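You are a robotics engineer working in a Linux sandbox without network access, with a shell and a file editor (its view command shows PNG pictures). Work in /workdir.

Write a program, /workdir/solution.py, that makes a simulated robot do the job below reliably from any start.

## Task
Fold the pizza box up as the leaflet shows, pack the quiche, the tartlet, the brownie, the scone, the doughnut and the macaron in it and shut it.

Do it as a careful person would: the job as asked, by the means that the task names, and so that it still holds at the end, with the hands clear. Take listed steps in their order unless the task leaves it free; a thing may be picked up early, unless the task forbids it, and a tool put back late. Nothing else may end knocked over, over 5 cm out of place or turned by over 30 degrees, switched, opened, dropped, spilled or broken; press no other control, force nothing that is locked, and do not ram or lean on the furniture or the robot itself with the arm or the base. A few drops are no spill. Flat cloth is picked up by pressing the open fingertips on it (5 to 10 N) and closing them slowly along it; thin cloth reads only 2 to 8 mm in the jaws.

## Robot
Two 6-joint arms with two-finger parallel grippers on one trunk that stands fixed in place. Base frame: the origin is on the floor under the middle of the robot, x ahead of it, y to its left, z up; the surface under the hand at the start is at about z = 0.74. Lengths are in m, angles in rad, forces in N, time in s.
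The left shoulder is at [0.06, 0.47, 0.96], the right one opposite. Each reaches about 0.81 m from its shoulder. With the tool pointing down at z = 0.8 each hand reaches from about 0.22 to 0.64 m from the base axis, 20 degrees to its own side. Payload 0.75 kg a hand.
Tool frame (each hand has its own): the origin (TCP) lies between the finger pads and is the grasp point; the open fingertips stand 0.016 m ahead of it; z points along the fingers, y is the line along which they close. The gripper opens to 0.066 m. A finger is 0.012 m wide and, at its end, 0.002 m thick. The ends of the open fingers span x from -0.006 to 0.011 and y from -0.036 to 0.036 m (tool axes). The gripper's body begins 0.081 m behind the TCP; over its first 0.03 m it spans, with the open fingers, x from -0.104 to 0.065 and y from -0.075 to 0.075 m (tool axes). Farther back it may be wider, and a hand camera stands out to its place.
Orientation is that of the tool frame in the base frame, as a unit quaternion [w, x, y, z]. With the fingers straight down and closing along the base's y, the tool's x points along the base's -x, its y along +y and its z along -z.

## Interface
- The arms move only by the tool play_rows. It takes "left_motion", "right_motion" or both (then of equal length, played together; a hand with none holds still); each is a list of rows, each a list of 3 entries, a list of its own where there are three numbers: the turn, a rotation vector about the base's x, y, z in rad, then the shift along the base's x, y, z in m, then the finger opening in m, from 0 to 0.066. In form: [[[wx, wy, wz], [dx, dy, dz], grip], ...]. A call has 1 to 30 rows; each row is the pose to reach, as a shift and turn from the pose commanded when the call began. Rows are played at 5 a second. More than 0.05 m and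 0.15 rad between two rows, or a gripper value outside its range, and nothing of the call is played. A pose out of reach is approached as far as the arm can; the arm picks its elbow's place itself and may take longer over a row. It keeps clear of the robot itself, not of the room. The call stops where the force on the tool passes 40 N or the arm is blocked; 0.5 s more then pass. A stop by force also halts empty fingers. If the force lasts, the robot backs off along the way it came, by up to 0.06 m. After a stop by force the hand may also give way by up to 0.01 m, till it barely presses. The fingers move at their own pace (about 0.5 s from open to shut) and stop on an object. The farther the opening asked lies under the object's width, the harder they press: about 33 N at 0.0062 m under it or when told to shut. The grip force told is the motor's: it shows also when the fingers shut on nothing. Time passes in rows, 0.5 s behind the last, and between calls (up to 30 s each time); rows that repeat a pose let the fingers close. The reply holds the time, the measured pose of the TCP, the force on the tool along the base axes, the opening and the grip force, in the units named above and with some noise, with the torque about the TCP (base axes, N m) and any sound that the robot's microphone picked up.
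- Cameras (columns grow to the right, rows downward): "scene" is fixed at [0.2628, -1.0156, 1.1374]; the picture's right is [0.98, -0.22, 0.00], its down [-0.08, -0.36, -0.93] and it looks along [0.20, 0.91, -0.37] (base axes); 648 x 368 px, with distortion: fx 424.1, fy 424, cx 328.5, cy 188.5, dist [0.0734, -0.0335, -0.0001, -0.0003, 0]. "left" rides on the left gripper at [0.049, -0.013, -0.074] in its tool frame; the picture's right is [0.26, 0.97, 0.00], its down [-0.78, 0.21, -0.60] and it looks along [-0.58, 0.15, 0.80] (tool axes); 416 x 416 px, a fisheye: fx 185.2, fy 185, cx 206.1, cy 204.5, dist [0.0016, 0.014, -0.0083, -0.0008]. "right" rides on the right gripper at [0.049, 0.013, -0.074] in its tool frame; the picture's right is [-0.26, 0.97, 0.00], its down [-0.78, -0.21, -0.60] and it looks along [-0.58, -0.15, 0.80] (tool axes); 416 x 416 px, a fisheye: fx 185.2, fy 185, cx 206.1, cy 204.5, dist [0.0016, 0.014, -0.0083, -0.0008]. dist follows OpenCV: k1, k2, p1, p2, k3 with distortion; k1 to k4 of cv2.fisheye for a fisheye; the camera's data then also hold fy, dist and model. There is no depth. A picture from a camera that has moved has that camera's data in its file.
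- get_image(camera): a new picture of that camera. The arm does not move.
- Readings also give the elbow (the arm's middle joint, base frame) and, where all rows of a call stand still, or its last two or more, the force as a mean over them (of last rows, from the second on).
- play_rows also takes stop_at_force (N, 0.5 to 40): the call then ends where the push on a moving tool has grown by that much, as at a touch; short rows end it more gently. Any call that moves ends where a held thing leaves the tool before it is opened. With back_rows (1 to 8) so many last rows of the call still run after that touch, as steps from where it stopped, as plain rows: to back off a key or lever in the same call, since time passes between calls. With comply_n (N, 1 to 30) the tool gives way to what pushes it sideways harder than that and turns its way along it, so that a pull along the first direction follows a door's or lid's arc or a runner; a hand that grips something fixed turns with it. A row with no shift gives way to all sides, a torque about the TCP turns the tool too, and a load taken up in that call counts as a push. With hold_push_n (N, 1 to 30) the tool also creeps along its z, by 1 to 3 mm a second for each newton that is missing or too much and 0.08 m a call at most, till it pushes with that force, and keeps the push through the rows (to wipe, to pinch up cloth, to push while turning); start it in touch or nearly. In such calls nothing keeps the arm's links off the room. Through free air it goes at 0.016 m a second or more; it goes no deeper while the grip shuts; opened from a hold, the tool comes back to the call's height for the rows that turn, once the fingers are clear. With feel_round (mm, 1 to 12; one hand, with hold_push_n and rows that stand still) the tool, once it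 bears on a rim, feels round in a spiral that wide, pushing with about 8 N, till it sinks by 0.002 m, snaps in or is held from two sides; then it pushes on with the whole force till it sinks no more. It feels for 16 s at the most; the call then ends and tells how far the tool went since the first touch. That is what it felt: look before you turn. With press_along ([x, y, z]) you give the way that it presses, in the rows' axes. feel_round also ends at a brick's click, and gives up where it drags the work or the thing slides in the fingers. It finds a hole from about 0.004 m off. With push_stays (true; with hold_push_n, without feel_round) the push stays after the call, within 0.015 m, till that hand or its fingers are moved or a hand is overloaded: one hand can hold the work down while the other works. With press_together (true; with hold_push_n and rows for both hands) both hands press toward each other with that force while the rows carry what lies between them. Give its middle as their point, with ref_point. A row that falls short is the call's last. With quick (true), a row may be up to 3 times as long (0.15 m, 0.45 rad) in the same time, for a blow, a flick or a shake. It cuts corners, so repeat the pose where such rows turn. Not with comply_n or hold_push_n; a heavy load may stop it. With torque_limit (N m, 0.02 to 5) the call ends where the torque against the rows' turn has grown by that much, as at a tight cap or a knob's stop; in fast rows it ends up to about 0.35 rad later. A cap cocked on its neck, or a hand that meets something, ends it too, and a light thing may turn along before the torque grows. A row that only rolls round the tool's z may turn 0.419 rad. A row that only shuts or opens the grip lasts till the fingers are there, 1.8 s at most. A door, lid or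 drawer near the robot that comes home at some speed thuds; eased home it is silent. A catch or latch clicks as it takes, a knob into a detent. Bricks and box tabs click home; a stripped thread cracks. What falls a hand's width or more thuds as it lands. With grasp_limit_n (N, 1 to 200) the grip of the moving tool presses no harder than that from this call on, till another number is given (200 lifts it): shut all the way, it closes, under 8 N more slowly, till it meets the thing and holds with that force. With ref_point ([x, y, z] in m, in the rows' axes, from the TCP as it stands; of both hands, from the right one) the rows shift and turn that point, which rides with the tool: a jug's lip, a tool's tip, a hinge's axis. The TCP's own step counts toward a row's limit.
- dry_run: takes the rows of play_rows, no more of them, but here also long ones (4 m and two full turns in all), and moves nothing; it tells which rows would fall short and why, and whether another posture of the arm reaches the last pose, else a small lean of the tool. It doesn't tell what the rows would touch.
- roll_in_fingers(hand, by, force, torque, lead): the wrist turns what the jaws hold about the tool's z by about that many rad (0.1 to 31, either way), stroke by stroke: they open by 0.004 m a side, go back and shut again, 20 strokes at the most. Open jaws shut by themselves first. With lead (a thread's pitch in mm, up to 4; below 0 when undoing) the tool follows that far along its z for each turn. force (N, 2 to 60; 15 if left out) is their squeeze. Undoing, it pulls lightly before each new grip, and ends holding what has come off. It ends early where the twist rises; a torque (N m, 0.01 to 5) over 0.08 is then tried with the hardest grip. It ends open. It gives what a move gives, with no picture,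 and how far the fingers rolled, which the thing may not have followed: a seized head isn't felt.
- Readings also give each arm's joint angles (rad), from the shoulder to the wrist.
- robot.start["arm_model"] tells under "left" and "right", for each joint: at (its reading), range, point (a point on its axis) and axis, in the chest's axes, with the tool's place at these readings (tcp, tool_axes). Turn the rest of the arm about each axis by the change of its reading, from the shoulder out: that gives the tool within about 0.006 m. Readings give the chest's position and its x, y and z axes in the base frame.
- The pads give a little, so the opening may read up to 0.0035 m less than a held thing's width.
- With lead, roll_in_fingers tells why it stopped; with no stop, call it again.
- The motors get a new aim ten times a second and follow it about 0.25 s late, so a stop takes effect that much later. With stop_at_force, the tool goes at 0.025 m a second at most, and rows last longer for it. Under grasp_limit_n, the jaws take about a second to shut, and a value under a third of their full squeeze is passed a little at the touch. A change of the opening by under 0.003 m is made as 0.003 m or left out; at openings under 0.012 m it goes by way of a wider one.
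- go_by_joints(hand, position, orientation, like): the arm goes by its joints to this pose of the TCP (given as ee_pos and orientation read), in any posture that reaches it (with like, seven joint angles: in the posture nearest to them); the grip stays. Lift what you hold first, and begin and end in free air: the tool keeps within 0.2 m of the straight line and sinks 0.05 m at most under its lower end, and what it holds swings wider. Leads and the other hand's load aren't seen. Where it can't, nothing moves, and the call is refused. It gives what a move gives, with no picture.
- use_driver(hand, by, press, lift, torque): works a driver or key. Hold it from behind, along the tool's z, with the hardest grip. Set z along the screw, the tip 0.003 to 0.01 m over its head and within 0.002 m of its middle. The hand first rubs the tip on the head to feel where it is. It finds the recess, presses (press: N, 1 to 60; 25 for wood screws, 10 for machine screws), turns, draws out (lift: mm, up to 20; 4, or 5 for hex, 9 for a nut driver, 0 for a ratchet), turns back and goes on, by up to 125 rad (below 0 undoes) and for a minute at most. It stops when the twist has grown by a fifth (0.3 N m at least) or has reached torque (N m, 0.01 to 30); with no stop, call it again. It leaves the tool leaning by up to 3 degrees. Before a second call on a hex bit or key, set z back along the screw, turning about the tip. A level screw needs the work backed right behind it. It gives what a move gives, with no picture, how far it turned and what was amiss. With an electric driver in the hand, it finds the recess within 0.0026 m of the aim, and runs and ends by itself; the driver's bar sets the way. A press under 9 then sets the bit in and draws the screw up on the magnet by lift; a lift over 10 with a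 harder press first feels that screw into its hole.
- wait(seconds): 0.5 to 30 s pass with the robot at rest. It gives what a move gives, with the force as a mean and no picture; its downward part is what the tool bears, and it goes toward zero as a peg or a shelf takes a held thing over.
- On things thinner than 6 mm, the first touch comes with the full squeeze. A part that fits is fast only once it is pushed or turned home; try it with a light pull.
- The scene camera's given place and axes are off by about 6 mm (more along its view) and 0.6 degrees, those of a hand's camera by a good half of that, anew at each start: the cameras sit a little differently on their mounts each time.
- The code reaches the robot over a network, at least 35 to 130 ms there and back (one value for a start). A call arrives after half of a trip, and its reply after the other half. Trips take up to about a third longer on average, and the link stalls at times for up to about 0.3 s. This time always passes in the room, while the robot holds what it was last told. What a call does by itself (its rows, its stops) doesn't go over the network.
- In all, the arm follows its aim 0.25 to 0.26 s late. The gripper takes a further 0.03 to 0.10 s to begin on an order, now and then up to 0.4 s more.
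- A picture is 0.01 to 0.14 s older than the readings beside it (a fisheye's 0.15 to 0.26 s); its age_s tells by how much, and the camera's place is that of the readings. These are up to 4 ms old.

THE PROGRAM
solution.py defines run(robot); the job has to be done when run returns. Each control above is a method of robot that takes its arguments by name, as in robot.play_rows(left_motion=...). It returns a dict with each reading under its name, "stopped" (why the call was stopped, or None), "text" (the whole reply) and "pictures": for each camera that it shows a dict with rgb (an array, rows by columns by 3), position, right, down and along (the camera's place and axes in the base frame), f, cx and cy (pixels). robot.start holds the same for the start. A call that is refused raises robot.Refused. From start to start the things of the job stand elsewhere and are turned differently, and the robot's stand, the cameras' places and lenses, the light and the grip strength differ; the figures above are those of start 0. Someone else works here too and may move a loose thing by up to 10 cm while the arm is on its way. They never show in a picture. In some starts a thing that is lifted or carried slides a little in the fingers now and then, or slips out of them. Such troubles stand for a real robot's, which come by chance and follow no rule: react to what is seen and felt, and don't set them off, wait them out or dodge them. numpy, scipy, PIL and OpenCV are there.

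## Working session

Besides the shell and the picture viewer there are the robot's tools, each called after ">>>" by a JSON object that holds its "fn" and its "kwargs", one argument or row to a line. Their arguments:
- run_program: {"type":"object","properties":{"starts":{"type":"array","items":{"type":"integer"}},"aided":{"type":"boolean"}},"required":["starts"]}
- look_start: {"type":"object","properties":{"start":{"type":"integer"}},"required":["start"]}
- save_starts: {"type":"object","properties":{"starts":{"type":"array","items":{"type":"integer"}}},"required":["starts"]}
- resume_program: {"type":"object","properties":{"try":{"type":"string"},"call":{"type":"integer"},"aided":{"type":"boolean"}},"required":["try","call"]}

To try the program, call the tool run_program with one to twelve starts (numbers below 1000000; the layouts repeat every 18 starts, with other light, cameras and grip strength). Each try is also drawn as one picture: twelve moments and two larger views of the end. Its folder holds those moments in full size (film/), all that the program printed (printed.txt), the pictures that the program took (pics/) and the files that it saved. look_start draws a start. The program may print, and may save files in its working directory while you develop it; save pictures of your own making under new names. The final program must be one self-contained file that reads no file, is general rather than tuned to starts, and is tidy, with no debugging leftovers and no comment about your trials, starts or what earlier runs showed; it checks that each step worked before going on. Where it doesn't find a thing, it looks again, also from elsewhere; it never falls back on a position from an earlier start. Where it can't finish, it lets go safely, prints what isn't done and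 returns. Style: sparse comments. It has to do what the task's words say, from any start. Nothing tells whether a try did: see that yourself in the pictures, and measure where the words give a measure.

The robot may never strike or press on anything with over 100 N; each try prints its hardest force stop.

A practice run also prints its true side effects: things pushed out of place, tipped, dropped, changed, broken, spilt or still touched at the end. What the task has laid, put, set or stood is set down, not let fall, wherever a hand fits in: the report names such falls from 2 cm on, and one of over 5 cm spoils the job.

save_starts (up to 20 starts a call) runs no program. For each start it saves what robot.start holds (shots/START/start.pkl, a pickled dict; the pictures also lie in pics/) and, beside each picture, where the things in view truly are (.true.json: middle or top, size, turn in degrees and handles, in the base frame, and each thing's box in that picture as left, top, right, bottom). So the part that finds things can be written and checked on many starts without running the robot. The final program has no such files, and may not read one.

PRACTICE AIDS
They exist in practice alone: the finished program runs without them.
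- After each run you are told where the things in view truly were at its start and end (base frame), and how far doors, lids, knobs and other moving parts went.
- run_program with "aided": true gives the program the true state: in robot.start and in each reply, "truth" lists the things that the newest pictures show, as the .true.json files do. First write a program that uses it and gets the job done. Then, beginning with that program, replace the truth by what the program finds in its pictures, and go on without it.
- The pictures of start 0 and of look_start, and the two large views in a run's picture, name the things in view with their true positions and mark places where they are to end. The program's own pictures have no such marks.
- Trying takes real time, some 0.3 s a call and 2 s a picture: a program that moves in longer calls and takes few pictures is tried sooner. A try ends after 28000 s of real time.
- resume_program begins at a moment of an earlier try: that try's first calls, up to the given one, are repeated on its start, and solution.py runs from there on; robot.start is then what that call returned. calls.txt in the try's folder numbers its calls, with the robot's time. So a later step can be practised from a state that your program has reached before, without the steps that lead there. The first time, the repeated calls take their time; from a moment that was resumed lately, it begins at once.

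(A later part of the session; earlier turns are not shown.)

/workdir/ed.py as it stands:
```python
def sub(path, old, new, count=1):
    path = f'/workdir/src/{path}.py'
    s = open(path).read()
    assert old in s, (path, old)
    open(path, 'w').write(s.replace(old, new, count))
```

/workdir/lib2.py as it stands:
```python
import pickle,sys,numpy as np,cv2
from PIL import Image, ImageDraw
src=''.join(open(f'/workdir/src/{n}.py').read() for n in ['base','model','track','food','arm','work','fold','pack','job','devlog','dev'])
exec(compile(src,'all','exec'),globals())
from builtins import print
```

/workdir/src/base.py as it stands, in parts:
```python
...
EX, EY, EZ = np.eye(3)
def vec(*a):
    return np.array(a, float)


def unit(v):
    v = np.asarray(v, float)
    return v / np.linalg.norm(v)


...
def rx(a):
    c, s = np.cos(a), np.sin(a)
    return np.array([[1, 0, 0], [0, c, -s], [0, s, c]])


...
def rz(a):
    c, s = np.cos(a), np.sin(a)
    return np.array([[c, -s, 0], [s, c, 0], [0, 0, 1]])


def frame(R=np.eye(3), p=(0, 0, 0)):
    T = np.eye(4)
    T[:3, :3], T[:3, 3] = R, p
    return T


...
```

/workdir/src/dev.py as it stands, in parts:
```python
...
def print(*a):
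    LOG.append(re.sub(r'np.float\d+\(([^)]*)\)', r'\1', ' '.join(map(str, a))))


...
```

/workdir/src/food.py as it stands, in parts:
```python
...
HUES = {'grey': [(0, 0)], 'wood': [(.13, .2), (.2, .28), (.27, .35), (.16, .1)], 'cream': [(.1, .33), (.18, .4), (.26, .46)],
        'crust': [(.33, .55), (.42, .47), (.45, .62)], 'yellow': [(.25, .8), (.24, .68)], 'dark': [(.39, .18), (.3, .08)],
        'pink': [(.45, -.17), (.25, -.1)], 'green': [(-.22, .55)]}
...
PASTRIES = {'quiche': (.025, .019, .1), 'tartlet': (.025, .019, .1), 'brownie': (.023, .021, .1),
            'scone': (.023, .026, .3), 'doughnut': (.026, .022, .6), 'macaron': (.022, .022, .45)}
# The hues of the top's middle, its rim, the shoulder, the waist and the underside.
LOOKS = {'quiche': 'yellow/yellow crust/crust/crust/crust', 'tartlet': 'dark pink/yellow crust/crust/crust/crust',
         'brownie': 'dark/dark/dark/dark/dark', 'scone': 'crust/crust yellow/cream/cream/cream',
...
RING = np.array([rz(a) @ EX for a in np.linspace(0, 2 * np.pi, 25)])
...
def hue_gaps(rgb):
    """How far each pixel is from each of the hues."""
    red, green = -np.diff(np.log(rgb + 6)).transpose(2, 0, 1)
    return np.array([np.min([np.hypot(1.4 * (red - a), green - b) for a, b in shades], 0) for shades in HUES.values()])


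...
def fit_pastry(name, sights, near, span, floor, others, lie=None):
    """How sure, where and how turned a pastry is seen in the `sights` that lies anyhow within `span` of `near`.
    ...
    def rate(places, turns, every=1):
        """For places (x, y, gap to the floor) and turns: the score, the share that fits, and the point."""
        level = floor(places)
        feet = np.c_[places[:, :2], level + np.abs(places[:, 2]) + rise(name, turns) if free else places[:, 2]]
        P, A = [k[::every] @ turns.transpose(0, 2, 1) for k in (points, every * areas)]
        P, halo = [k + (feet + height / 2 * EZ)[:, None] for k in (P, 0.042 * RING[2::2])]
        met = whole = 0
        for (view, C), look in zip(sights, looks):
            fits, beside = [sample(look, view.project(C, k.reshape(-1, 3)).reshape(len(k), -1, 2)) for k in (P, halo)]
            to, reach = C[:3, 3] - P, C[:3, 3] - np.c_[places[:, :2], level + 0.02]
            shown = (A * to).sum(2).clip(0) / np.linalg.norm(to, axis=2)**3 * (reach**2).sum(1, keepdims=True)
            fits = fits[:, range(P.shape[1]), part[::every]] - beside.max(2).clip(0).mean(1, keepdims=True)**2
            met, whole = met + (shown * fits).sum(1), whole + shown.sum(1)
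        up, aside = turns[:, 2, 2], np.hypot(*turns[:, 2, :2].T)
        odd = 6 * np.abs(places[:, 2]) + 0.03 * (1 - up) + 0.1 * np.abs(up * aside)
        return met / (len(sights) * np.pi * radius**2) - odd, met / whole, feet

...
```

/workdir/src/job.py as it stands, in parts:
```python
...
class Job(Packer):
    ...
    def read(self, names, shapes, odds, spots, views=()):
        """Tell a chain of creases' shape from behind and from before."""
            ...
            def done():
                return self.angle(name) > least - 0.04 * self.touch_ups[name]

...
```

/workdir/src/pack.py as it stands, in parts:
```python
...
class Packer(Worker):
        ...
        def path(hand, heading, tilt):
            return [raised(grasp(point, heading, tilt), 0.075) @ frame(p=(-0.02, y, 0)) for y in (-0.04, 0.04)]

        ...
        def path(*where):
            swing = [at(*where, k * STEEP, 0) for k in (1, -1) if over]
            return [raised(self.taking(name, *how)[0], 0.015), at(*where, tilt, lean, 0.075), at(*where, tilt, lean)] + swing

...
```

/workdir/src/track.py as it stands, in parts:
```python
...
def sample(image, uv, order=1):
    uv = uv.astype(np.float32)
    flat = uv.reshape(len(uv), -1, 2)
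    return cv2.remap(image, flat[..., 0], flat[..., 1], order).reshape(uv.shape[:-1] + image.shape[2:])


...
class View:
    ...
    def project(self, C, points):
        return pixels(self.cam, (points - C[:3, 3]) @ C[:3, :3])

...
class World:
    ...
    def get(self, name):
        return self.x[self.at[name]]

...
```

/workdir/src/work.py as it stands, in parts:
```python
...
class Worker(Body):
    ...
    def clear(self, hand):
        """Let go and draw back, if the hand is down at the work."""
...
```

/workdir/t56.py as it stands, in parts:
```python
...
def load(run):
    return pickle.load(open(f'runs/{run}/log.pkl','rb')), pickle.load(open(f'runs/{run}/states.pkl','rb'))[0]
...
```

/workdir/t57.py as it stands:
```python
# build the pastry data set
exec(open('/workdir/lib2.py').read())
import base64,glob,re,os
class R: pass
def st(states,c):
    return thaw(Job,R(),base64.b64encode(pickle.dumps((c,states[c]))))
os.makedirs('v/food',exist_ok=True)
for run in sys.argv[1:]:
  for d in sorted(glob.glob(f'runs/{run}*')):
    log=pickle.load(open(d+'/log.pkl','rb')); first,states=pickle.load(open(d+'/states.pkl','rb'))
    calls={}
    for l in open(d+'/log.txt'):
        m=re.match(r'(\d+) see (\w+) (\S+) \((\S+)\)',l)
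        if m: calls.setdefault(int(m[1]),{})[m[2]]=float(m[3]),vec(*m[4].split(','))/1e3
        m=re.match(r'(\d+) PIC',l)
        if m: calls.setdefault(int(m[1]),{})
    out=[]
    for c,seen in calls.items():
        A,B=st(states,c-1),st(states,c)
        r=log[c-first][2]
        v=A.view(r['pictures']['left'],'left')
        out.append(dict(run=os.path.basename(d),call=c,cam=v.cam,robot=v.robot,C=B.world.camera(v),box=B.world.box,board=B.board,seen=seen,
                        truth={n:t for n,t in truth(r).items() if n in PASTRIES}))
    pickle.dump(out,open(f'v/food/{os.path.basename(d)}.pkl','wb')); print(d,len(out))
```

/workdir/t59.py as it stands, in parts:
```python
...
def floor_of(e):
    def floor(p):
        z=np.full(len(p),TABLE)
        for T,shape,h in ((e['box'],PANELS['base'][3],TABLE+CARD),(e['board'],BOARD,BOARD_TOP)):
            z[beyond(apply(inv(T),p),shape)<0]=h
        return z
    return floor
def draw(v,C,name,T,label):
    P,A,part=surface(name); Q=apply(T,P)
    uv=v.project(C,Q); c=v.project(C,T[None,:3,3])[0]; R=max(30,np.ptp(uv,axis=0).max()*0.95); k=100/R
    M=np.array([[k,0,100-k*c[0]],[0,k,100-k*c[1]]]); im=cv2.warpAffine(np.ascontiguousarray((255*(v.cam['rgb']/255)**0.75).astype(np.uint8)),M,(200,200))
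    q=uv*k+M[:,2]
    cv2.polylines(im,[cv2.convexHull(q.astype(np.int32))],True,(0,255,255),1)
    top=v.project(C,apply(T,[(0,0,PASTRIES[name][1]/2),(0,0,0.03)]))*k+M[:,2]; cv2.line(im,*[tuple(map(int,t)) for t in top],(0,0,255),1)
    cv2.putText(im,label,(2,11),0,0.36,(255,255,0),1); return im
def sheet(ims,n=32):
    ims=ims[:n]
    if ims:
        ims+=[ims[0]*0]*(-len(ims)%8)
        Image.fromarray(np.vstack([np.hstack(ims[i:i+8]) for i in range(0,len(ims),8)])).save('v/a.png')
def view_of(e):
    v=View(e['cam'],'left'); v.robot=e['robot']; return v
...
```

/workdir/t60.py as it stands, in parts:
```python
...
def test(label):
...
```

```bash
cd /workdir && python3 t57.py 136 135 134 2>&1 | tail -3
cat > t61.py <<'EOF'
# offline test of fit_pastry: t61.py pattern [names] ; all views of tilted pastries
exec(open('/workdir/t59.py').read().split("if __name__")[0])
def lie_of(t):
    return rz(np.radians(t['yaw']))@rx(np.radians(t['tilt']))
if __name__=='__main__':
  ims=[]; done={}; names=sys.argv[2].split(',') if len(sys.argv)>2 else list(PASTRIES); lo=float(sys.argv[3]) if len(sys.argv)>3 else 10; hi=float(sys.argv[4]) if len(sys.argv)>4 else 181
  rows=[]
  for f in sorted(glob.glob(f'v/food/{sys.argv[1]}*.pkl')):
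    for e in pickle.load(open(f,'rb')):
        v=view_of(e); C=e['C']
        for name,t in e['truth'].items():
            c=np.array(t['centre']); uv=v.project(C,c[None]); dist=np.linalg.norm(C[:3,3]-c)
            if name not in names or not v.clear(uv)[0] or dist>0.3 or unit(C[:3,3]-c)[2]<0.5 or not lo<=t['tilt']<=hi: continue
            key=(name,e['run'],*np.round(c*20),*np.round((C[:3,3]-c)*25))
            if key in done: continue
            done[key]=1
            off=vec(.008,-.004,0)
            others={n:(np.array(o['centre'])+off-PASTRIES[n][1]/2*EZ,rx(np.radians(o['tilt']))) for n,o in e['truth'].items() if n!=name}
            share,p,R=fit_pastry(name,[(v,C)],c+off,0.03,floor_of(e),others)
            T=frame(R,p+PASTRIES[name][1]/2*EZ)
            tilt=np.degrees(np.arccos(T[2,2].clip(-1,1))); tt=t['tilt']
            if name in ('macaron','brownie'): tilt,tt=min(tilt,180-tilt),min(tt,180-tt)
            err=(T[:3,3]-c)*1e3
            rows.append((name,share,tilt-tt))
            ims.append((abs(tilt-tt)<20,draw(v,C,name,T,f"{e['run'][:3]}@{e['call']} {name[0]} {share:.2f} t{tilt:.0f}/{tt} z{err[2]:.0f} d{dist*100:.0f}")))
  for n in PASTRIES:
    x=np.array([r[1:] for r in rows if r[0]==n])
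    if len(x): print(f'{n:9s}',len(x),'share min/med/max %.2f %.2f %.2f'%(x[:,0].min(),np.median(x[:,0]),x[:,0].max()),'bad',(np.abs(x[:,1])>20).sum())
  sheet([k[1] for k in sorted(ims,key=lambda k:k[0])],int(__import__('os').environ.get('N',24)))
EOF
python3 t61.py 136 quiche,scone
```

```text
runs/136_start110 163
runs/135_start117 75
runs/134_start117 37
quiche    23 share min/med/max -0.07 0.38 0.60 bad 19
scone     9 share min/med/max 0.21 0.38 0.68 bad 0
```

View /workdir/v/a.png

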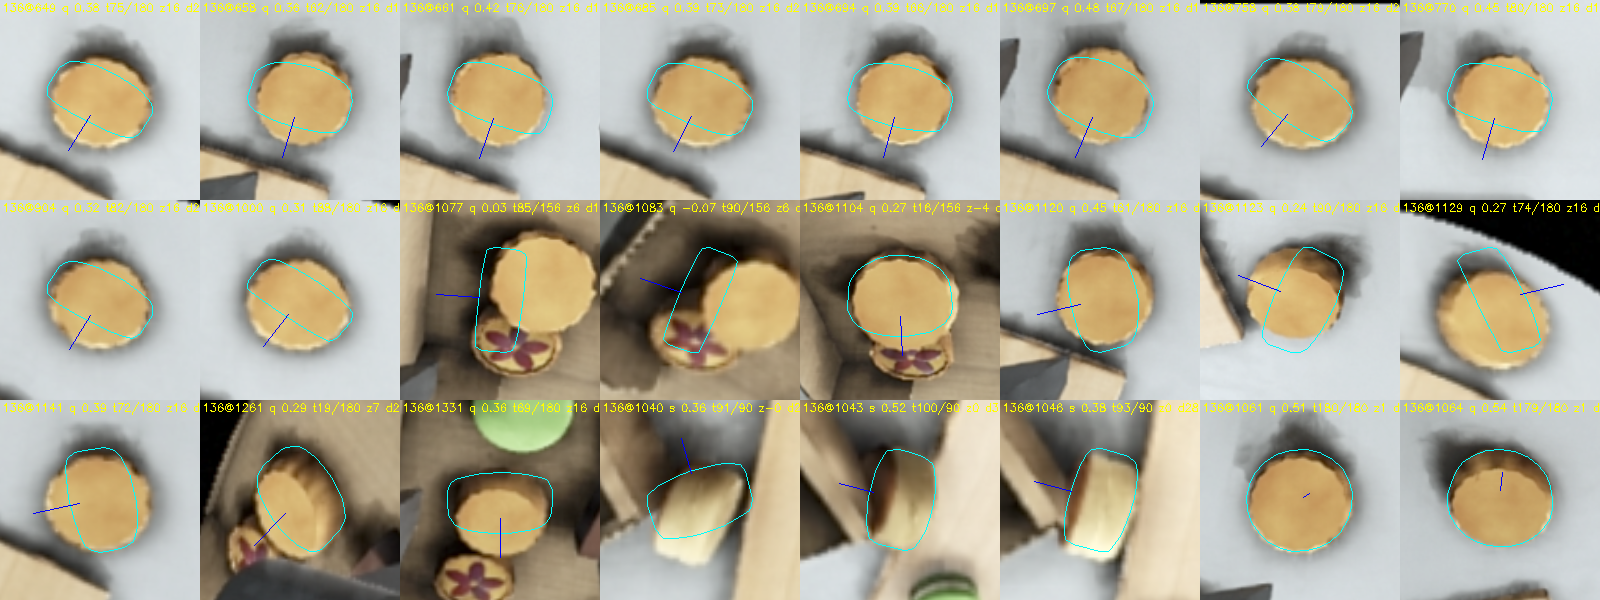

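```bash
cd /workdir && cat > t62.py <<'EOF'
# hue statistics of the visible top faces
exec(open('/workdir/t59.py').read().split("if __name__")[0])
import collections
acc=collections.defaultdict(list); ims={}
for f in sorted(glob.glob('v/food/*.pkl')):
    for e in pickle.load(open(f,'rb')):
        v=view_of(e); C=e['C']
        for name,t in e['truth'].items():
            if name not in ('quiche','tartlet','scone') or not (t['tilt']<5 or t['tilt']>175) or name not in e['seen']: continue
            c=np.array(t['centre']); p=e['seen'][name][1]; dist=np.linalg.norm(C[:3,3]-c)
            if dist>0.2 or np.linalg.norm((p-c)[:2])>0.016: continue
            if t['tilt']>175: p=c+vec(.008,-.004,0)
            top=vec(*p[:2],c[2]+PASTRIES[name][1]/2)
            for lab,rs in (('mid',(0.003,0.006,0.009,0.012)),('rim',(0.017,0.019))):
                P=np.vstack([top+r*RING for r in rs]); uv=v.project(C,P)
                if not v.clear(uv).all(): continue
                rgb=sample(v.rgb,uv[None])[0]; h=-np.diff(np.log(rgb+6))
                acc[name,t['tilt']>90,lab,e['run'][-3:]].append(np.r_[np.median(h,0),h.std(0),np.median(rgb,0)])
for k in sorted(acc):
    if k[3] in ('110','117','115','112'): print(k,len(acc[k]),np.round(np.median(acc[k],0),2))
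for n in ('quiche','tartlet','scone'):
  for lab in ('mid','rim'):
    x=np.array([np.median(acc[k],0) for k in acc if k[:3]==(n,False,lab)]); print(n,lab,len(x),x.mean(0).round(2),x.std(0).round(2)[:2])
EOF
python3 t62.py; ls v/food
```

```text
('quiche', False, 'mid', '110') 4 [1.9000e-01 8.1000e-01 4.0000e-02 4.0000e-02 2.1314e+02 1.7231e+02
 7.2690e+01]
('quiche', False, 'mid', '112') 4 [2.8000e-01 8.5000e-01 4.0000e-02 4.0000e-02 1.5785e+02 1.1475e+02
 4.5820e+01]
('quiche', False, 'mid', '115') 2 [2.1000e-01 8.3000e-01 5.0000e-02 5.0000e-02 1.8795e+02 1.4910e+02
 6.1800e+01]
('quiche', False, 'mid', '117') 16 [2.7000e-01 8.8000e-01 5.0000e-02 6.0000e-02 1.6543e+02 1.2316e+02
 4.7430e+01]
('quiche', False, 'rim', '110') 4 [2.5000e-01 8.1000e-01 6.0000e-02 7.0000e-02 1.8836e+02 1.4288e+02
 6.1470e+01]
('quiche', False, 'rim', '112') 4 [3.4000e-01 8.1000e-01 5.0000e-02 9.0000e-02 1.2068e+02 8.3740e+01
 3.4690e+01]
('quiche', False, 'rim', '115') 2 [3.0000e-01 8.2000e-01 7.0000e-02 9.0000e-02 1.6108e+02 1.1503e+02
 4.7990e+01]
('quiche', False, 'rim', '117') 16 [3.5000e-01 8.5000e-01 8.0000e-02 8.0000e-02 1.2977e+02 9.1680e+01
 3.7890e+01]
('quiche', True, 'mid', '110') 22 [2.8000e-01 5.9000e-01 2.0000e-02 1.0000e-02 2.0691e+02 1.5441e+02
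 8.3000e+01]
('quiche', True, 'rim', '110') 22 [2.8000e-01 5.9000e-01 3.0000e-02 2.0000e-02 2.0545e+02 1.5322e+02
 8.2910e+01]
('scone', False, 'mid', '110') 4 [4.3000e-01 6.2000e-01 3.0000e-02 3.0000e-02 1.8971e+02 1.2225e+02
 6.2750e+01]
('scone', False, 'mid', '112') 2 [5.1000e-01 6.2000e-01 2.0000e-02 2.0000e-02 1.4453e+02 8.4510e+01
 4.2110e+01]
('scone', False, 'mid', '115') 2 [4.7000e-01 6.4000e-01 2.0000e-02 2.0000e-02 1.8153e+02 1.1129e+02
 5.6330e+01]
('scone', False, 'mid', '117') 24 [5.2000e-01 6.6000e-01 2.0000e-02 2.0000e-02 1.5165e+02 8.8750e+01
 4.3210e+01]
('scone', False, 'rim', '110') 4 [4.3000e-01 6.1000e-01 8.0000e-02 9.0000e-02 1.8991e+02 1.2342e+02
 6.3940e+01]
('scone', False, 'rim', '112') 2 [5.0000e-01 6.0000e-01 5.0000e-02 7.0000e-02 1.4388e+02 8.4670e+01
 4.2720e+01]
('scone', False, 'rim', '115') 2 [4.7000e-01 6.1000e-01 6.0000e-02 7.0000e-02 1.8011e+02 1.1035e+02
 5.6490e+01]
('scone', False, 'rim', '117') 24 [5.2000e-01 6.4000e-01 7.0000e-02 1.1000e-01 1.5011e+02 8.7120e+01
 4.1780e+01]
('tartlet', False, 'mid', '110') 8 [ 5.4000e-01 -1.0000e-02  1.7000e-01  2.0000e-01  1.0736e+02  6.0970e+01
  5.7090e+01]
('tartlet', False, 'mid', '112') 2 [ 4.500e-01 -3.000e-02  1.500e-01  1.900e-01  8.359e+01  4.818e+01
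  4.988e+01]
('tartlet', False, 'mid', '115') 2 [ 4.9000e-01 -3.0000e-02  1.9000e-01  2.1000e-01  1.0709e+02  6.1820e+01
  6.1810e+01]
('tartlet', False, 'mid', '117') 19 [ 4.500e-01 -2.000e-02  1.500e-01  2.000e-01  7.809e+01  4.252e+01
  4.291e+01]
('tartlet', False, 'rim', '110') 8 [3.0000e-01 5.7000e-01 1.3000e-01 2.0000e-01 1.5411e+02 1.1188e+02
 6.1990e+01]
('tartlet', False, 'rim', '112') 2 [3.100e-01 5.700e-01 1.100e-01 1.800e-01 1.150e+02 8.271e+01 4.475e+01]
('tartlet', False, 'rim', '115') 2 [  0.31   0.59   0.16   0.23 135.16  97.71  59.9 ]
('tartlet', False, 'rim', '117') 19 [  0.32   0.61   0.11   0.21 106.69  73.43  37.59]
quiche mid 13 [2.6000e-01 8.5000e-01 4.0000e-02 5.0000e-02 1.7867e+02 1.3568e+02
 5.4750e+01] [0.03 0.02]
quiche rim 13 [3.3000e-01 8.4000e-01 6.0000e-02 9.0000e-02 1.5041e+02 1.0686e+02
 4.3620e+01] [0.02 0.03]
tartlet mid 13 [ 5.300e-01 -1.000e-02  1.700e-01  2.000e-01  9.005e+01  4.936e+01
  4.826e+01] [0.05 0.03]
tartlet rim 13 [  0.32   0.59   0.13   0.21 128.1   90.91  50.36] [0.01 0.02]
scone mid 13 [4.9000e-01 6.5000e-01 2.0000e-02 3.0000e-02 1.6850e+02 1.0146e+02
 5.0320e+01] [0.03 0.02]
scone rim 13 [5.0000e-01 6.3000e-01 7.0000e-02 9.0000e-02 1.5977e+02 9.5260e+01
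 4.7530e+01] [0.03 0.02]
111_start11.pkl
127_start110.pkl
127_start111.pkl
127_start112.pkl
127_start113.pkl
127_start114.pkl
127_start115.pkl
127_start116.pkl
127_start117.pkl
127_start118.pkl
127_start119.pkl
127_start120.pkl
127_start121.pkl
132_start117.pkl
133_start117.pkl
134_start117.pkl
135_start117.pkl
136_start110.pkl
```

```bash
cd /workdir && cat t60.py && python3 t60.py 2>&1 | tail -14; python3 - <<'EOF'
import sys; sys.path.insert(0,'/workdir')
from ed import sub
sub('food', "'crust': [(.33, .55), (.42, .47), (.45, .62)]", "'crust': [(.33, .55), (.3, .61), (.42, .47), (.45, .62)]") if False else None
print(open('/workdir/ed.py').read())
EOF
```

```text
# the upright finder with the new hues against the logged results
exec(open('/workdir/lib2.py').read())
import glob,collections
D=[]
for f in sorted(glob.glob('v/food/127*.pkl')):
    for e in pickle.load(open(f,'rb')):
        v=View(e['cam'],'left'); v.robot=e['robot']; D.append((e,v))
def test(label):
  S=collections.defaultdict(list); F=collections.defaultdict(list)
  for e,v in D:
        for name,(sc,p) in e['seen'].items():
            if sc<0.7: continue
            taken=[vec(*o['centre'])+(-.004,.008,0) for n,o in e['truth'].items() if n!=name and len(e['seen'])<3]
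            near=p
            for span in (0.12 if len(e['seen'])>2 else 0,0):
                s,near,R=find_pastry(v,e['C'],name,near,span,taken)
            S[name].append((sc,s,np.linalg.norm(near-p)*1e3))
            if len(e['seen'])>2: F[name].append(find_pastry(v,e['C'],name,p,0.12,[p])[0])
  print(label)
  for n,x in S.items():
    x=np.array(x); print(f'  {n:9s} {np.sort(x[:,1])[:3].round(2)} {np.median(x[:,1]):.2f} shift med/max {np.median(x[:,2]):.1f} {x[:,2].max():.1f} false max {max(F[n]):.2f}')
new=dict(HUES)
HUES={'grey': [(0, 0)], 'wood': [(.19, .28)], 'yellow': [(.25, .76)], 'crust': [(.45, .62)], 'dark': [(.39, .18)],'pink': [(.42, -.17)], 'green': [(-.22, .55)]}
test('old')
HUES=new|{'pink':[(.45,-.17),(.25,-.1)],'dark':[(.39,.18),(.3,.08)],'yellow':[(.25,.8),(.24,.68)],'crust':[(.33,.55),(.42,.47),(.45,.62)]}
test('v2')
old
  quiche    [0.97 0.98 0.98] 1.00 shift med/max 0.7 3.2 false max 0.51
  tartlet   [0.81 0.85 0.86] 0.89 shift med/max 0.9 1.1 false max 0.22
  brownie   [0.83 0.87 0.87] 0.96 shift med/max 0.7 5.5 false max 0.47
  scone     [0.93 0.93 0.94] 0.99 shift med/max 1.1 5.5 false max 0.72
  doughnut  [0.78 0.85 0.86] 0.97 shift med/max 0.9 5.5 false max 0.26
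  macaron   [0.94 0.98 0.99] 1.00 shift med/max 1.1 4.1 false max 0.51
v2
  quiche    [0.96 0.97 0.97] 0.99 shift med/max 1.1 3.2 false max 0.35
  tartlet   [0.76 0.83 0.83] 0.88 shift med/max 1.1 2.2 false max 0.17
  brownie   [0.83 0.86 0.88] 0.97 shift med/max 1.1 5.6 false max 0.36
  scone     [0.93 0.93 0.93] 0.99 shift med/max 1.1 5.5 false max 0.82
  doughnut  [0.78 0.82 0.86] 0.99 shift med/max 1.1 5.5 false max 0.27
  macaron   [0.94 0.97 0.98] 1.00 shift med/max 1.1 4.1 false max 0.41
def sub(path, old, new, count=1):
    path = f'/workdir/src/{path}.py'
    s = open(path).read()
    assert old in s, (path, old)
    open(path, 'w').write(s.replace(old, new, count))
```

```bash
cd /workdir && python3 - <<'EOF'
import sys; sys.path.insert(0,'/workdir')
from ed import sub
sub('food', "'crust': [(.33, .55), (.42, .47), (.45, .62)]", "'crust': [(.33, .55), (.3, .61), (.42, .47), (.45, .62)]")
s=open('t60.py').read(); s=s[:s.index('new=dict')]+"test('now')\n"; open('t60.py','w').write(s)
EOF
python3 t60.py; python3 t61.py 13 quiche,scone,tartlet,doughnut,macaron,brownie
```

```text
now
  quiche    [0.96 0.97 0.97] 0.99 shift med/max 1.1 3.2 false max 0.27
  tartlet   [0.76 0.83 0.83] 0.89 shift med/max 1.1 2.2 false max 0.17
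  brownie   [0.83 0.86 0.88] 0.97 shift med/max 1.1 5.6 false max 0.36
  scone     [0.93 0.93 0.93] 0.99 shift med/max 1.1 5.5 false max 0.86
  doughnut  [0.78 0.82 0.86] 0.99 shift med/max 1.1 5.5 false max 0.27
  macaron   [0.94 0.97 0.98] 1.00 shift med/max 1.1 4.1 false max 0.41
quiche    34 share min/med/max 0.05 0.55 0.85 bad 18
tartlet   23 share min/med/max 0.22 0.52 0.80 bad 5
brownie   7 share min/med/max 0.24 0.47 0.83 bad 2
scone     16 share min/med/max 0.21 0.48 0.80 bad 0
doughnut  4 share min/med/max 0.59 0.65 0.67 bad 0
macaron   14 share min/med/max 0.08 0.59 0.94 bad 4
```

View /workdir/v/a.png

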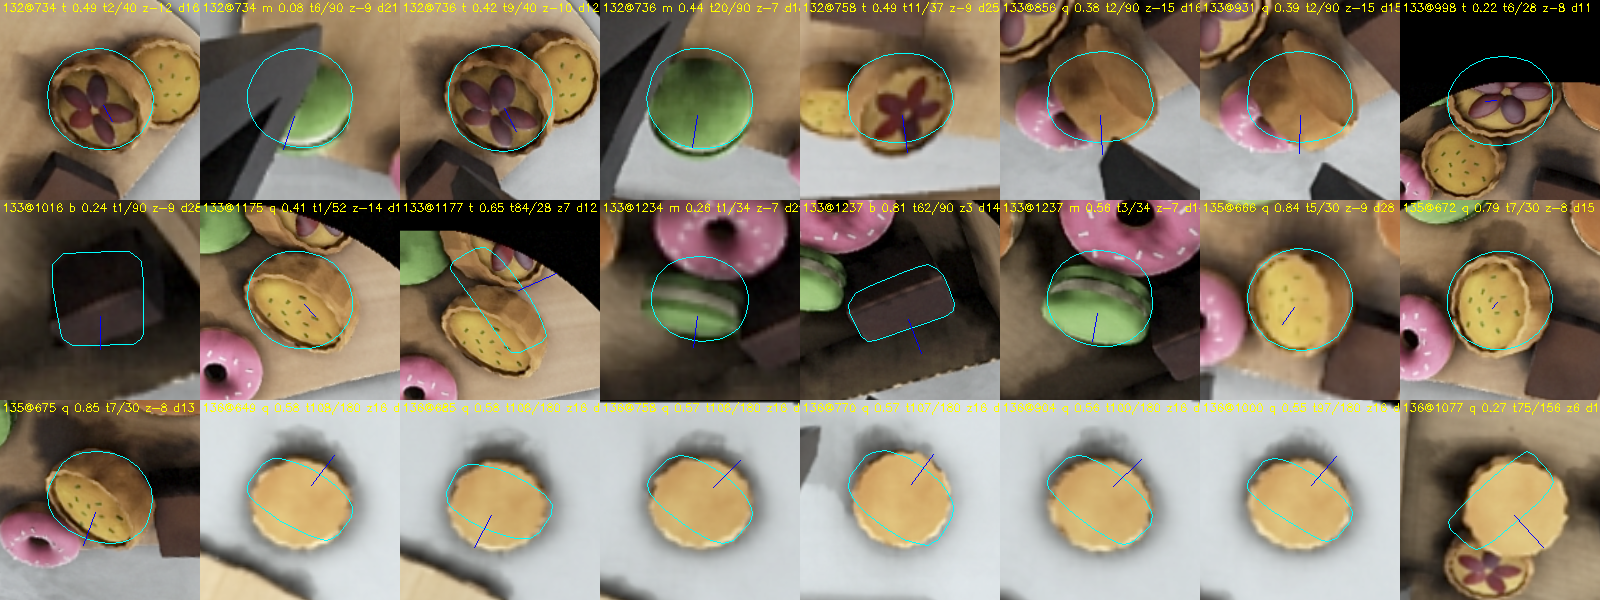

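```bash
cd /workdir && cat > t63.py <<'EOF'
# hue classes of crops: t63.py run:call:name ...
exec(open('/workdir/t59.py').read().split("if __name__")[0])
PAL=np.array([(128,128,128),(150,110,60),(255,255,200),(255,140,0),(255,255,0),(70,30,30),(255,100,200),(0,200,0),(200,0,0),(0,0,255)],np.uint8)
ims=[]
for a in sys.argv[1:]:
    run,call,name=a.split(':')
    e=[e for e in pickle.load(open(glob.glob(f'v/food/{run}*.pkl')[0],'rb')) if e['call']==int(call)][0]
    v=view_of(e); C=e['C']; t=e['truth'][name]; c=np.array(t['centre'])+vec(.008,-.004,0)
    T=frame(rx(np.radians(t['tilt'])),c)
    rgb=v.cam['rgb']
    ims.append(draw(v,C,name,T,a))
    v.cam=dict(v.cam,rgb=PAL[hue_gaps(v.rgb).argmin(0)]); ims.append(draw(v,C,name,T,''))
    uv=v.project(C,c[None])[0].astype(int)
    h=-np.diff(np.log(v.rgb+6)); print(a,t['size'],[tuple(h[uv[1]+k,uv[0]].round(2).tolist()) for k in range(-20,21,5)])
sheet(ims)
EOF
python3 t63.py 136:649:quiche 136:685:quiche 136:770:quiche 136:1077:quiche 133:856:quiche 133:1175:quiche 136:1331:quiche 136:1046:scone
```

```text
136:649:quiche [0.05, 0.05, 0.019] [(0.029999999329447746, 0.05000000074505806), (0.3400000035762787, 0.5799999833106995), (0.27000001072883606, 0.5899999737739563), (0.27000001072883606, 0.5799999833106995), (0.2800000011920929, 0.5899999737739563), (0.28999999165534973, 0.6000000238418579), (0.27000001072883606, 0.5899999737739563), (0.25, 0.5699999928474426), (0.10000000149011612, 0.1599999964237213)]
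136:685:quiche [0.05, 0.05, 0.019] [(0.03999999910593033, 0.05999999865889549), (0.3100000023841858, 0.5600000023841858), (0.27000001072883606, 0.5899999737739563), (0.27000001072883606, 0.5799999833106995), (0.2800000011920929, 0.5899999737739563), (0.28999999165534973, 0.6000000238418579), (0.27000001072883606, 0.5899999737739563), (0.23999999463558197, 0.5699999928474426), (0.07000000029802322, 0.14000000059604645)]
136:770:quiche [0.05, 0.05, 0.019] [(0.28999999165534973, 0.5799999833106995), (0.28999999165534973, 0.5899999737739563), (0.2800000011920929, 0.5799999833106995), (0.27000001072883606, 0.5799999833106995), (0.27000001072883606, 0.5899999737739563), (0.2800000011920929, 0.5799999833106995), (0.25, 0.5799999833106995), (0.23000000417232513, 0.5699999928474426), (0.23999999463558197, 0.5699999928474426)]
136:1077:quiche [0.05, 0.05, 0.019] [(0.2199999988079071, 0.550000011920929), (0.23000000417232513, 0.550000011920929), (0.23999999463558197, 0.5600000023841858), (0.23999999463558197, 0.5600000023841858), (0.23000000417232513, 0.550000011920929), (0.2199999988079071, 0.550000011920929), (0.20999999344348907, 0.5400000214576721), (0.20999999344348907, 0.5400000214576721), (0.23999999463558197, 0.5400000214576721)]
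133:856:quiche [0.05, 0.05, 0.019] [(0.4099999964237213, 0.6200000047683716), (0.41999998688697815, 0.6000000238418579), (0.49000000953674316, 0.6700000166893005), (0.44999998807907104, 0.6100000143051147), (0.4300000071525574, 0.6399999856948853), (0.38999998569488525, 0.6399999856948853), (0.3199999928474426, 0.5), (0.09000000357627869, 0.07999999821186066), (-0.019999999552965164, 0.029999999329447746)]
133:1175:quiche [0.05, 0.05, 0.019] [(0.25, 0.7599999904632568), (0.25, 0.7900000214576721), (0.25, 0.8199999928474426), (0.25, 0.7699999809265137), (0.5299999713897705, 0.8600000143051147), (0.25999999046325684, 0.3100000023841858), (0.2199999988079071, 0.2800000011920929), (0.2199999988079071, 0.27000001072883606), (0.20999999344348907, 0.28999999165534973)]
136:1331:quiche [0.05, 0.05, 0.019] [(0.44999998807907104, 0.44999998807907104), (0.38999998569488525, 0.6399999856948853), (0.25, 0.5699999928474426), (0.25, 0.5600000023841858), (0.25999999046325684, 0.5699999928474426), (0.25999999046325684, 0.5699999928474426), (0.23999999463558197, 0.5600000023841858), (0.23999999463558197, 0.5299999713897705), (0.44999998807907104, 0.7099999785423279)]
136:1046:scone [0.046, 0.046, 0.026] [(0.019999999552965164, 0.03999999910593033), (0.14000000059604645, 0.23999999463558197), (0.20000000298023224, 0.41999998688697815), (0.17000000178813934, 0.4099999964237213), (0.14000000059604645, 0.3700000047683716), (0.10000000149011612, 0.30000001192092896), (0.07000000029802322, 0.20000000298023224), (0.05000000074505806, 0.15000000596046448), (0.0, 0.009999999776482582)]
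```

View /workdir/v/a.png

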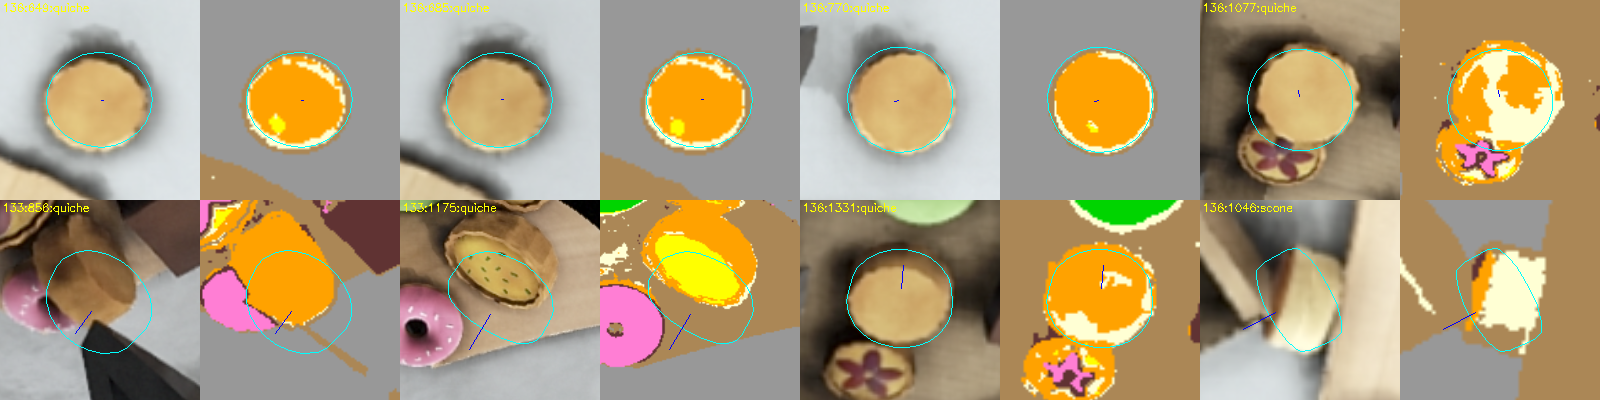

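```bash
cd /workdir && cp src/food.py src/food_v9.py && cat > t64.py <<'EOF'
import subprocess,sys,shutil
sys.path.insert(0,'/workdir')
from ed import sub
for shrink,cream in ((0.9,0),(0.9,1),(0.85,1)):
    shutil.copy('src/food_v9.py','src/food.py')
    sub('food','(.3, .61)','(.28, .59)')
    sub('food','for k in (points, every * areas)]',f'for k in ({shrink} * points, every * areas)]')
    if cream:
        sub('food',"yellow crust/crust/crust/crust'","yellow crust/crust/crust/crust cream'",2)
    print(shrink,cream,flush=True)
    subprocess.run('python3 t61.py 13',shell=True)
EOF
python3 t64.py
```

```text
0.9 0
quiche    34 share min/med/max 0.28 0.78 0.95 bad 6
tartlet   23 share min/med/max 0.30 0.63 0.96 bad 2
brownie   7 share min/med/max 0.32 0.53 0.75 bad 2
scone     16 share min/med/max 0.44 0.60 0.84 bad 0
doughnut  4 share min/med/max 0.76 0.80 0.86 bad 0
macaron   14 share min/med/max 0.12 0.66 0.99 bad 5
0.9 1
quiche    34 share min/med/max 0.44 0.93 0.97 bad 7
tartlet   23 share min/med/max 0.31 0.68 0.94 bad 4
brownie   7 share min/med/max 0.32 0.53 0.75 bad 2
scone     16 share min/med/max 0.44 0.55 0.84 bad 0
doughnut  4 share min/med/max 0.76 0.80 0.86 bad 0
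macaron   14 share min/med/max 0.12 0.66 0.99 bad 5
0.85 1
quiche    34 share min/med/max 0.44 0.93 0.97 bad 17
tartlet   23 share min/med/max 0.33 0.68 0.96 bad 4
brownie   7 share min/med/max 0.36 0.52 0.78 bad 4
scone     16 share min/med/max 0.47 0.60 0.84 bad 0
doughnut  4 share min/med/max 0.78 0.85 0.88 bad 0
macaron   14 share min/med/max 0.14 0.66 0.99 bad 6
```

```bash
cd /workdir && cp src/food_v9.py src/food.py && python3 - <<'EOF'
import sys; sys.path.insert(0,'/workdir')
from ed import sub
sub('food','(.3, .61)','(.28, .59)')
sub('food','for k in (points, every * areas)]','for k in (0.9 * points, every * areas)]')
EOF
cat > t65.py <<'EOF'
# fit_pastry on upright pastries and with the pastry absent
exec(open('/workdir/t59.py').read().split("if __name__")[0])
import collections
S=collections.defaultdict(list); F=collections.defaultdict(list); ims=[]
for f in sorted(glob.glob(f'v/food/{sys.argv[1]}*.pkl')):
    for e in pickle.load(open(f,'rb')):
        v=view_of(e); C=e['C']
        for name,(sc,p) in e['seen'].items():
            t=e['truth'].get(name)
            if sc<0.7 or not t or t['tilt']>5: continue
            wide=len(e['seen'])>2
            if not wide and e['call']%3: continue
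            off=p+PASTRIES[name][1]/2*EZ-t['centre']
            others={n:(np.array(o['centre'])+off-PASTRIES[n][1]/2*EZ,rx(np.radians(o['tilt']))) for n,o in e['truth'].items() if n!=name}
            share,q,R=fit_pastry(name,[(v,C)],p,0.12 if wide else 0.03,floor_of(e),others)
            S[name].append((share,np.linalg.norm((q-p)[:2])*1e3,(q-p)[2]*1e3,np.degrees(np.arccos(R[2,2]))))
            if S[name][-1][3]>15 or S[name][-1][1]>5: ims.append(draw(v,C,name,frame(R,q+PASTRIES[name][1]/2*EZ),f"{e['run'][-3:]}@{e['call']} {name[0]} {share:.2f} t{S[name][-1][3]:.0f} d{S[name][-1][1]:.0f}"))
            if wide:
                share,q,R=fit_pastry(name,[(v,C)],p,0.12,floor_of(e),others|{name:(p,np.eye(3))})
                F[name].append(share)
                if share>0.3: ims.append(draw(v,C,name,frame(R,q+PASTRIES[name][1]/2*EZ),f"absent {e['run'][-3:]} {name[0]} {share:.2f}"))
for n,x in S.items():
    x=np.array(x); print(f'{n:9s}',len(x),np.sort(x[:,0])[:3].round(2),f'{np.median(x[:,0]):.2f} shift {np.median(x[:,1]):.1f} {x[:,1].max():.1f} z {x[:,2].mean():.1f} {x[:,2].max():.1f} tilt {np.median(x[:,3]):.0f} {x[:,3].max():.0f} absent',np.sort(F[n])[-3:].round(2))
sheet(ims,24)
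EOF
time python3 t65.py 127
```

```text
quiche    26 [0.76 0.77 0.78] 0.94 shift 1.7 7.8 z 2.0 5.4 tilt 6 16 absent [0. 0. 0.]
tartlet   21 [0.37 0.41 0.43] 0.54 shift 1.3 5.5 z 2.1 5.6 tilt 5 16 absent [0. 0. 0.]
brownie   18 [0.76 0.81 0.84] 0.89 shift 4.9 8.4 z 7.8 15.9 tilt 70 90 absent [-0. -0.  0.]
scone     22 [0.79 0.79 0.84] 0.90 shift 1.2 7.4 z 3.2 5.9 tilt 14 29 absent [0.05 0.07 0.15]
doughnut  22 [0.67 0.78 0.79] 0.90 shift 2.0 5.5 z 3.1 8.4 tilt 13 37 absent [0. 0. 0.]
macaron   20 [0.61 0.73 0.74] 0.89 shift 1.6 4.6 z 4.0 12.2 tilt 16 25 absent [0. 0. 0.]
real	1m36.768s
user	1m36.261s
sys	0m0.535s
```

View /workdir/v/a.png

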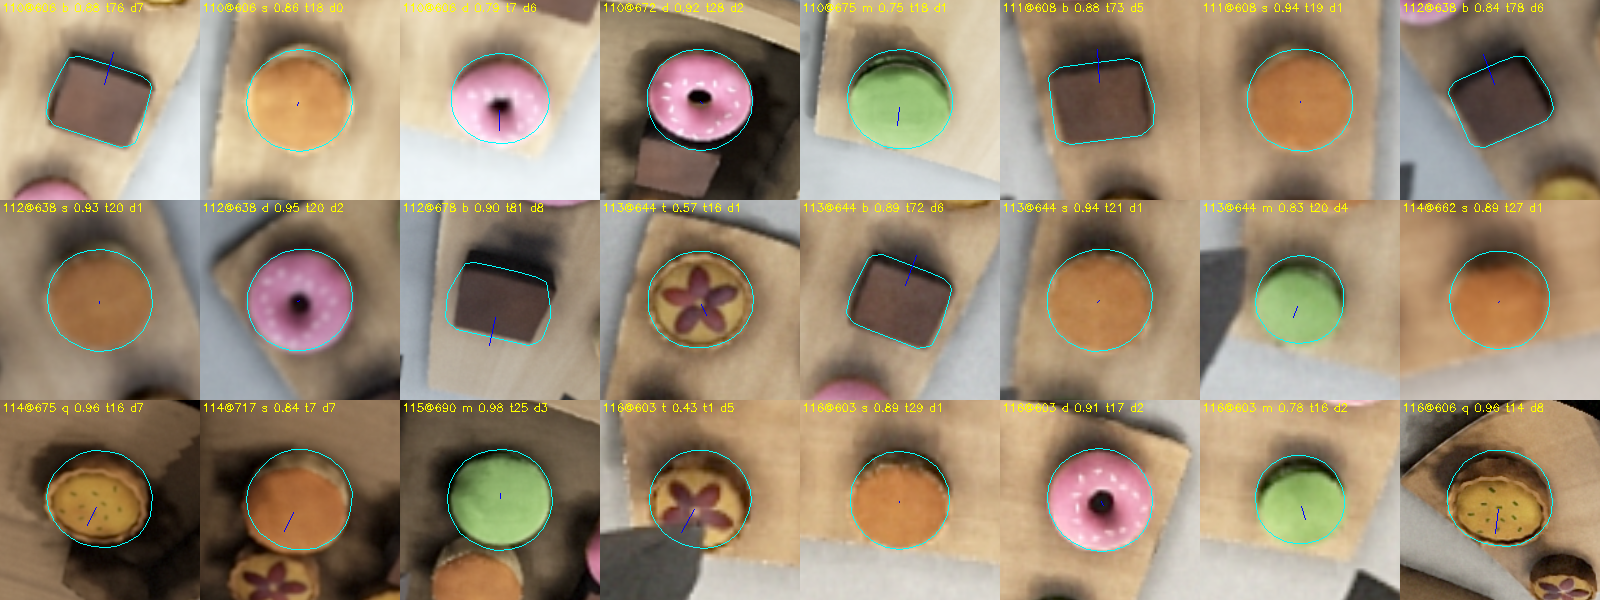

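```bash
cd /workdir && cp src/food_v9.py src/food.py && python3 - <<'EOF'
import sys; sys.path.insert(0,'/workdir')
from ed import sub
sub('food','(.3, .61)','(.28, .59)')
sub('food',"    P = radius * r[:, None, None] * ring","    r *= 1 - 0.08 * (1 - z) * (name in ('quiche', 'tartlet'))\n    P = radius * r[:, None, None] * ring")
EOF
python3 t61.py 13 & sed -i 's/^sheet(ims,24)/pass/' t65.py; python3 t65.py 127_start11[0-5]; wait
```

```text
quiche    11 [0.72 0.75 0.8 ] 0.89 shift 2.7 7.0 z 1.1 5.1 tilt 2 18 absent [0.   0.   0.02]
tartlet   10 [0.34 0.36 0.46] 0.52 shift 1.3 2.9 z 0.7 4.2 tilt 1 15 absent [-0. -0.  0.]
brownie   7 [0.68 0.74 0.74] 0.81 shift 2.9 6.2 z 9.3 13.8 tilt 35 85 absent [-0. -0. -0.]
scone     10 [0.64 0.71 0.75] 0.79 shift 0.9 4.6 z 1.5 4.9 tilt 7 24 absent [-0.   -0.    0.12]
doughnut  10 [0.68 0.72 0.78] 0.87 shift 2.9 6.1 z 0.2 1.5 tilt 1 10 absent [-0.  0.  0.]
macaron   8 [0.61 0.65 0.69] 0.79 shift 0.9 2.5 z 0.5 2.0 tilt 2 13 absent [0. 0. 0.]
quiche    34 share min/med/max 0.32 0.74 0.92 bad 9
tartlet   23 share min/med/max 0.35 0.65 0.92 bad 3
brownie   7 share min/med/max 0.24 0.47 0.83 bad 2
scone     16 share min/med/max 0.21 0.48 0.80 bad 0
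doughnut  4 share min/med/max 0.59 0.65 0.67 bad 0
macaron   14 share min/med/max 0.08 0.59 0.94 bad 4
```

```bash
cd /workdir && N=16 python3 t61.py 13 quiche,tartlet
```

```text
quiche    34 share min/med/max 0.32 0.74 0.92 bad 9
tartlet   23 share min/med/max 0.35 0.65 0.92 bad 3
```

View /workdir/v/a.png

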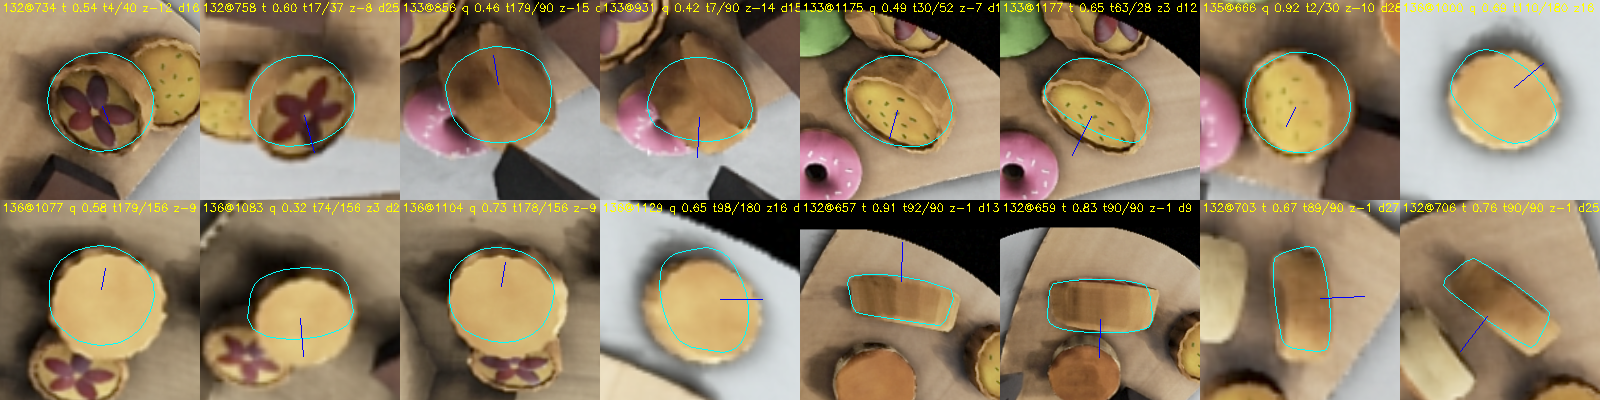

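```bash
cd /workdir && python3 - <<'EOF'
import sys; sys.path.insert(0,'/workdir')
from ed import sub
sub('food','(.28, .59)','(.25, .57)')
EOF
python3 t60.py & N=16 python3 t61.py 13 quiche,tartlet,scone; wait; sed -i "s/^FLIP, DROPS = .*/FLIP, DROPS = ('quiche', 'tartlet'), 1/" src/x14.py && ./mk.py x14 127_start110@601
```

```text
now
  quiche    [0.97 0.97 0.98] 0.99 shift med/max 1.1 3.2 false max 0.28
  tartlet   [0.77 0.84 0.87] 0.90 shift med/max 1.1 2.2 false max 0.17
  brownie   [0.83 0.86 0.88] 0.97 shift med/max 1.1 5.6 false max 0.36
  scone     [0.93 0.93 0.93] 0.99 shift med/max 1.1 5.5 false max 0.85
  doughnut  [0.78 0.82 0.86] 0.99 shift med/max 1.1 5.5 false max 0.27
  macaron   [0.94 0.97 0.98] 1.00 shift med/max 1.1 4.1 false max 0.41
quiche    34 share min/med/max 0.42 0.79 0.92 bad 9
tartlet   23 share min/med/max 0.35 0.65 0.92 bad 2
scone     16 share min/med/max 0.19 0.46 0.79 bad 0
/workdir/runs/127_start110 601 ['clock']
```

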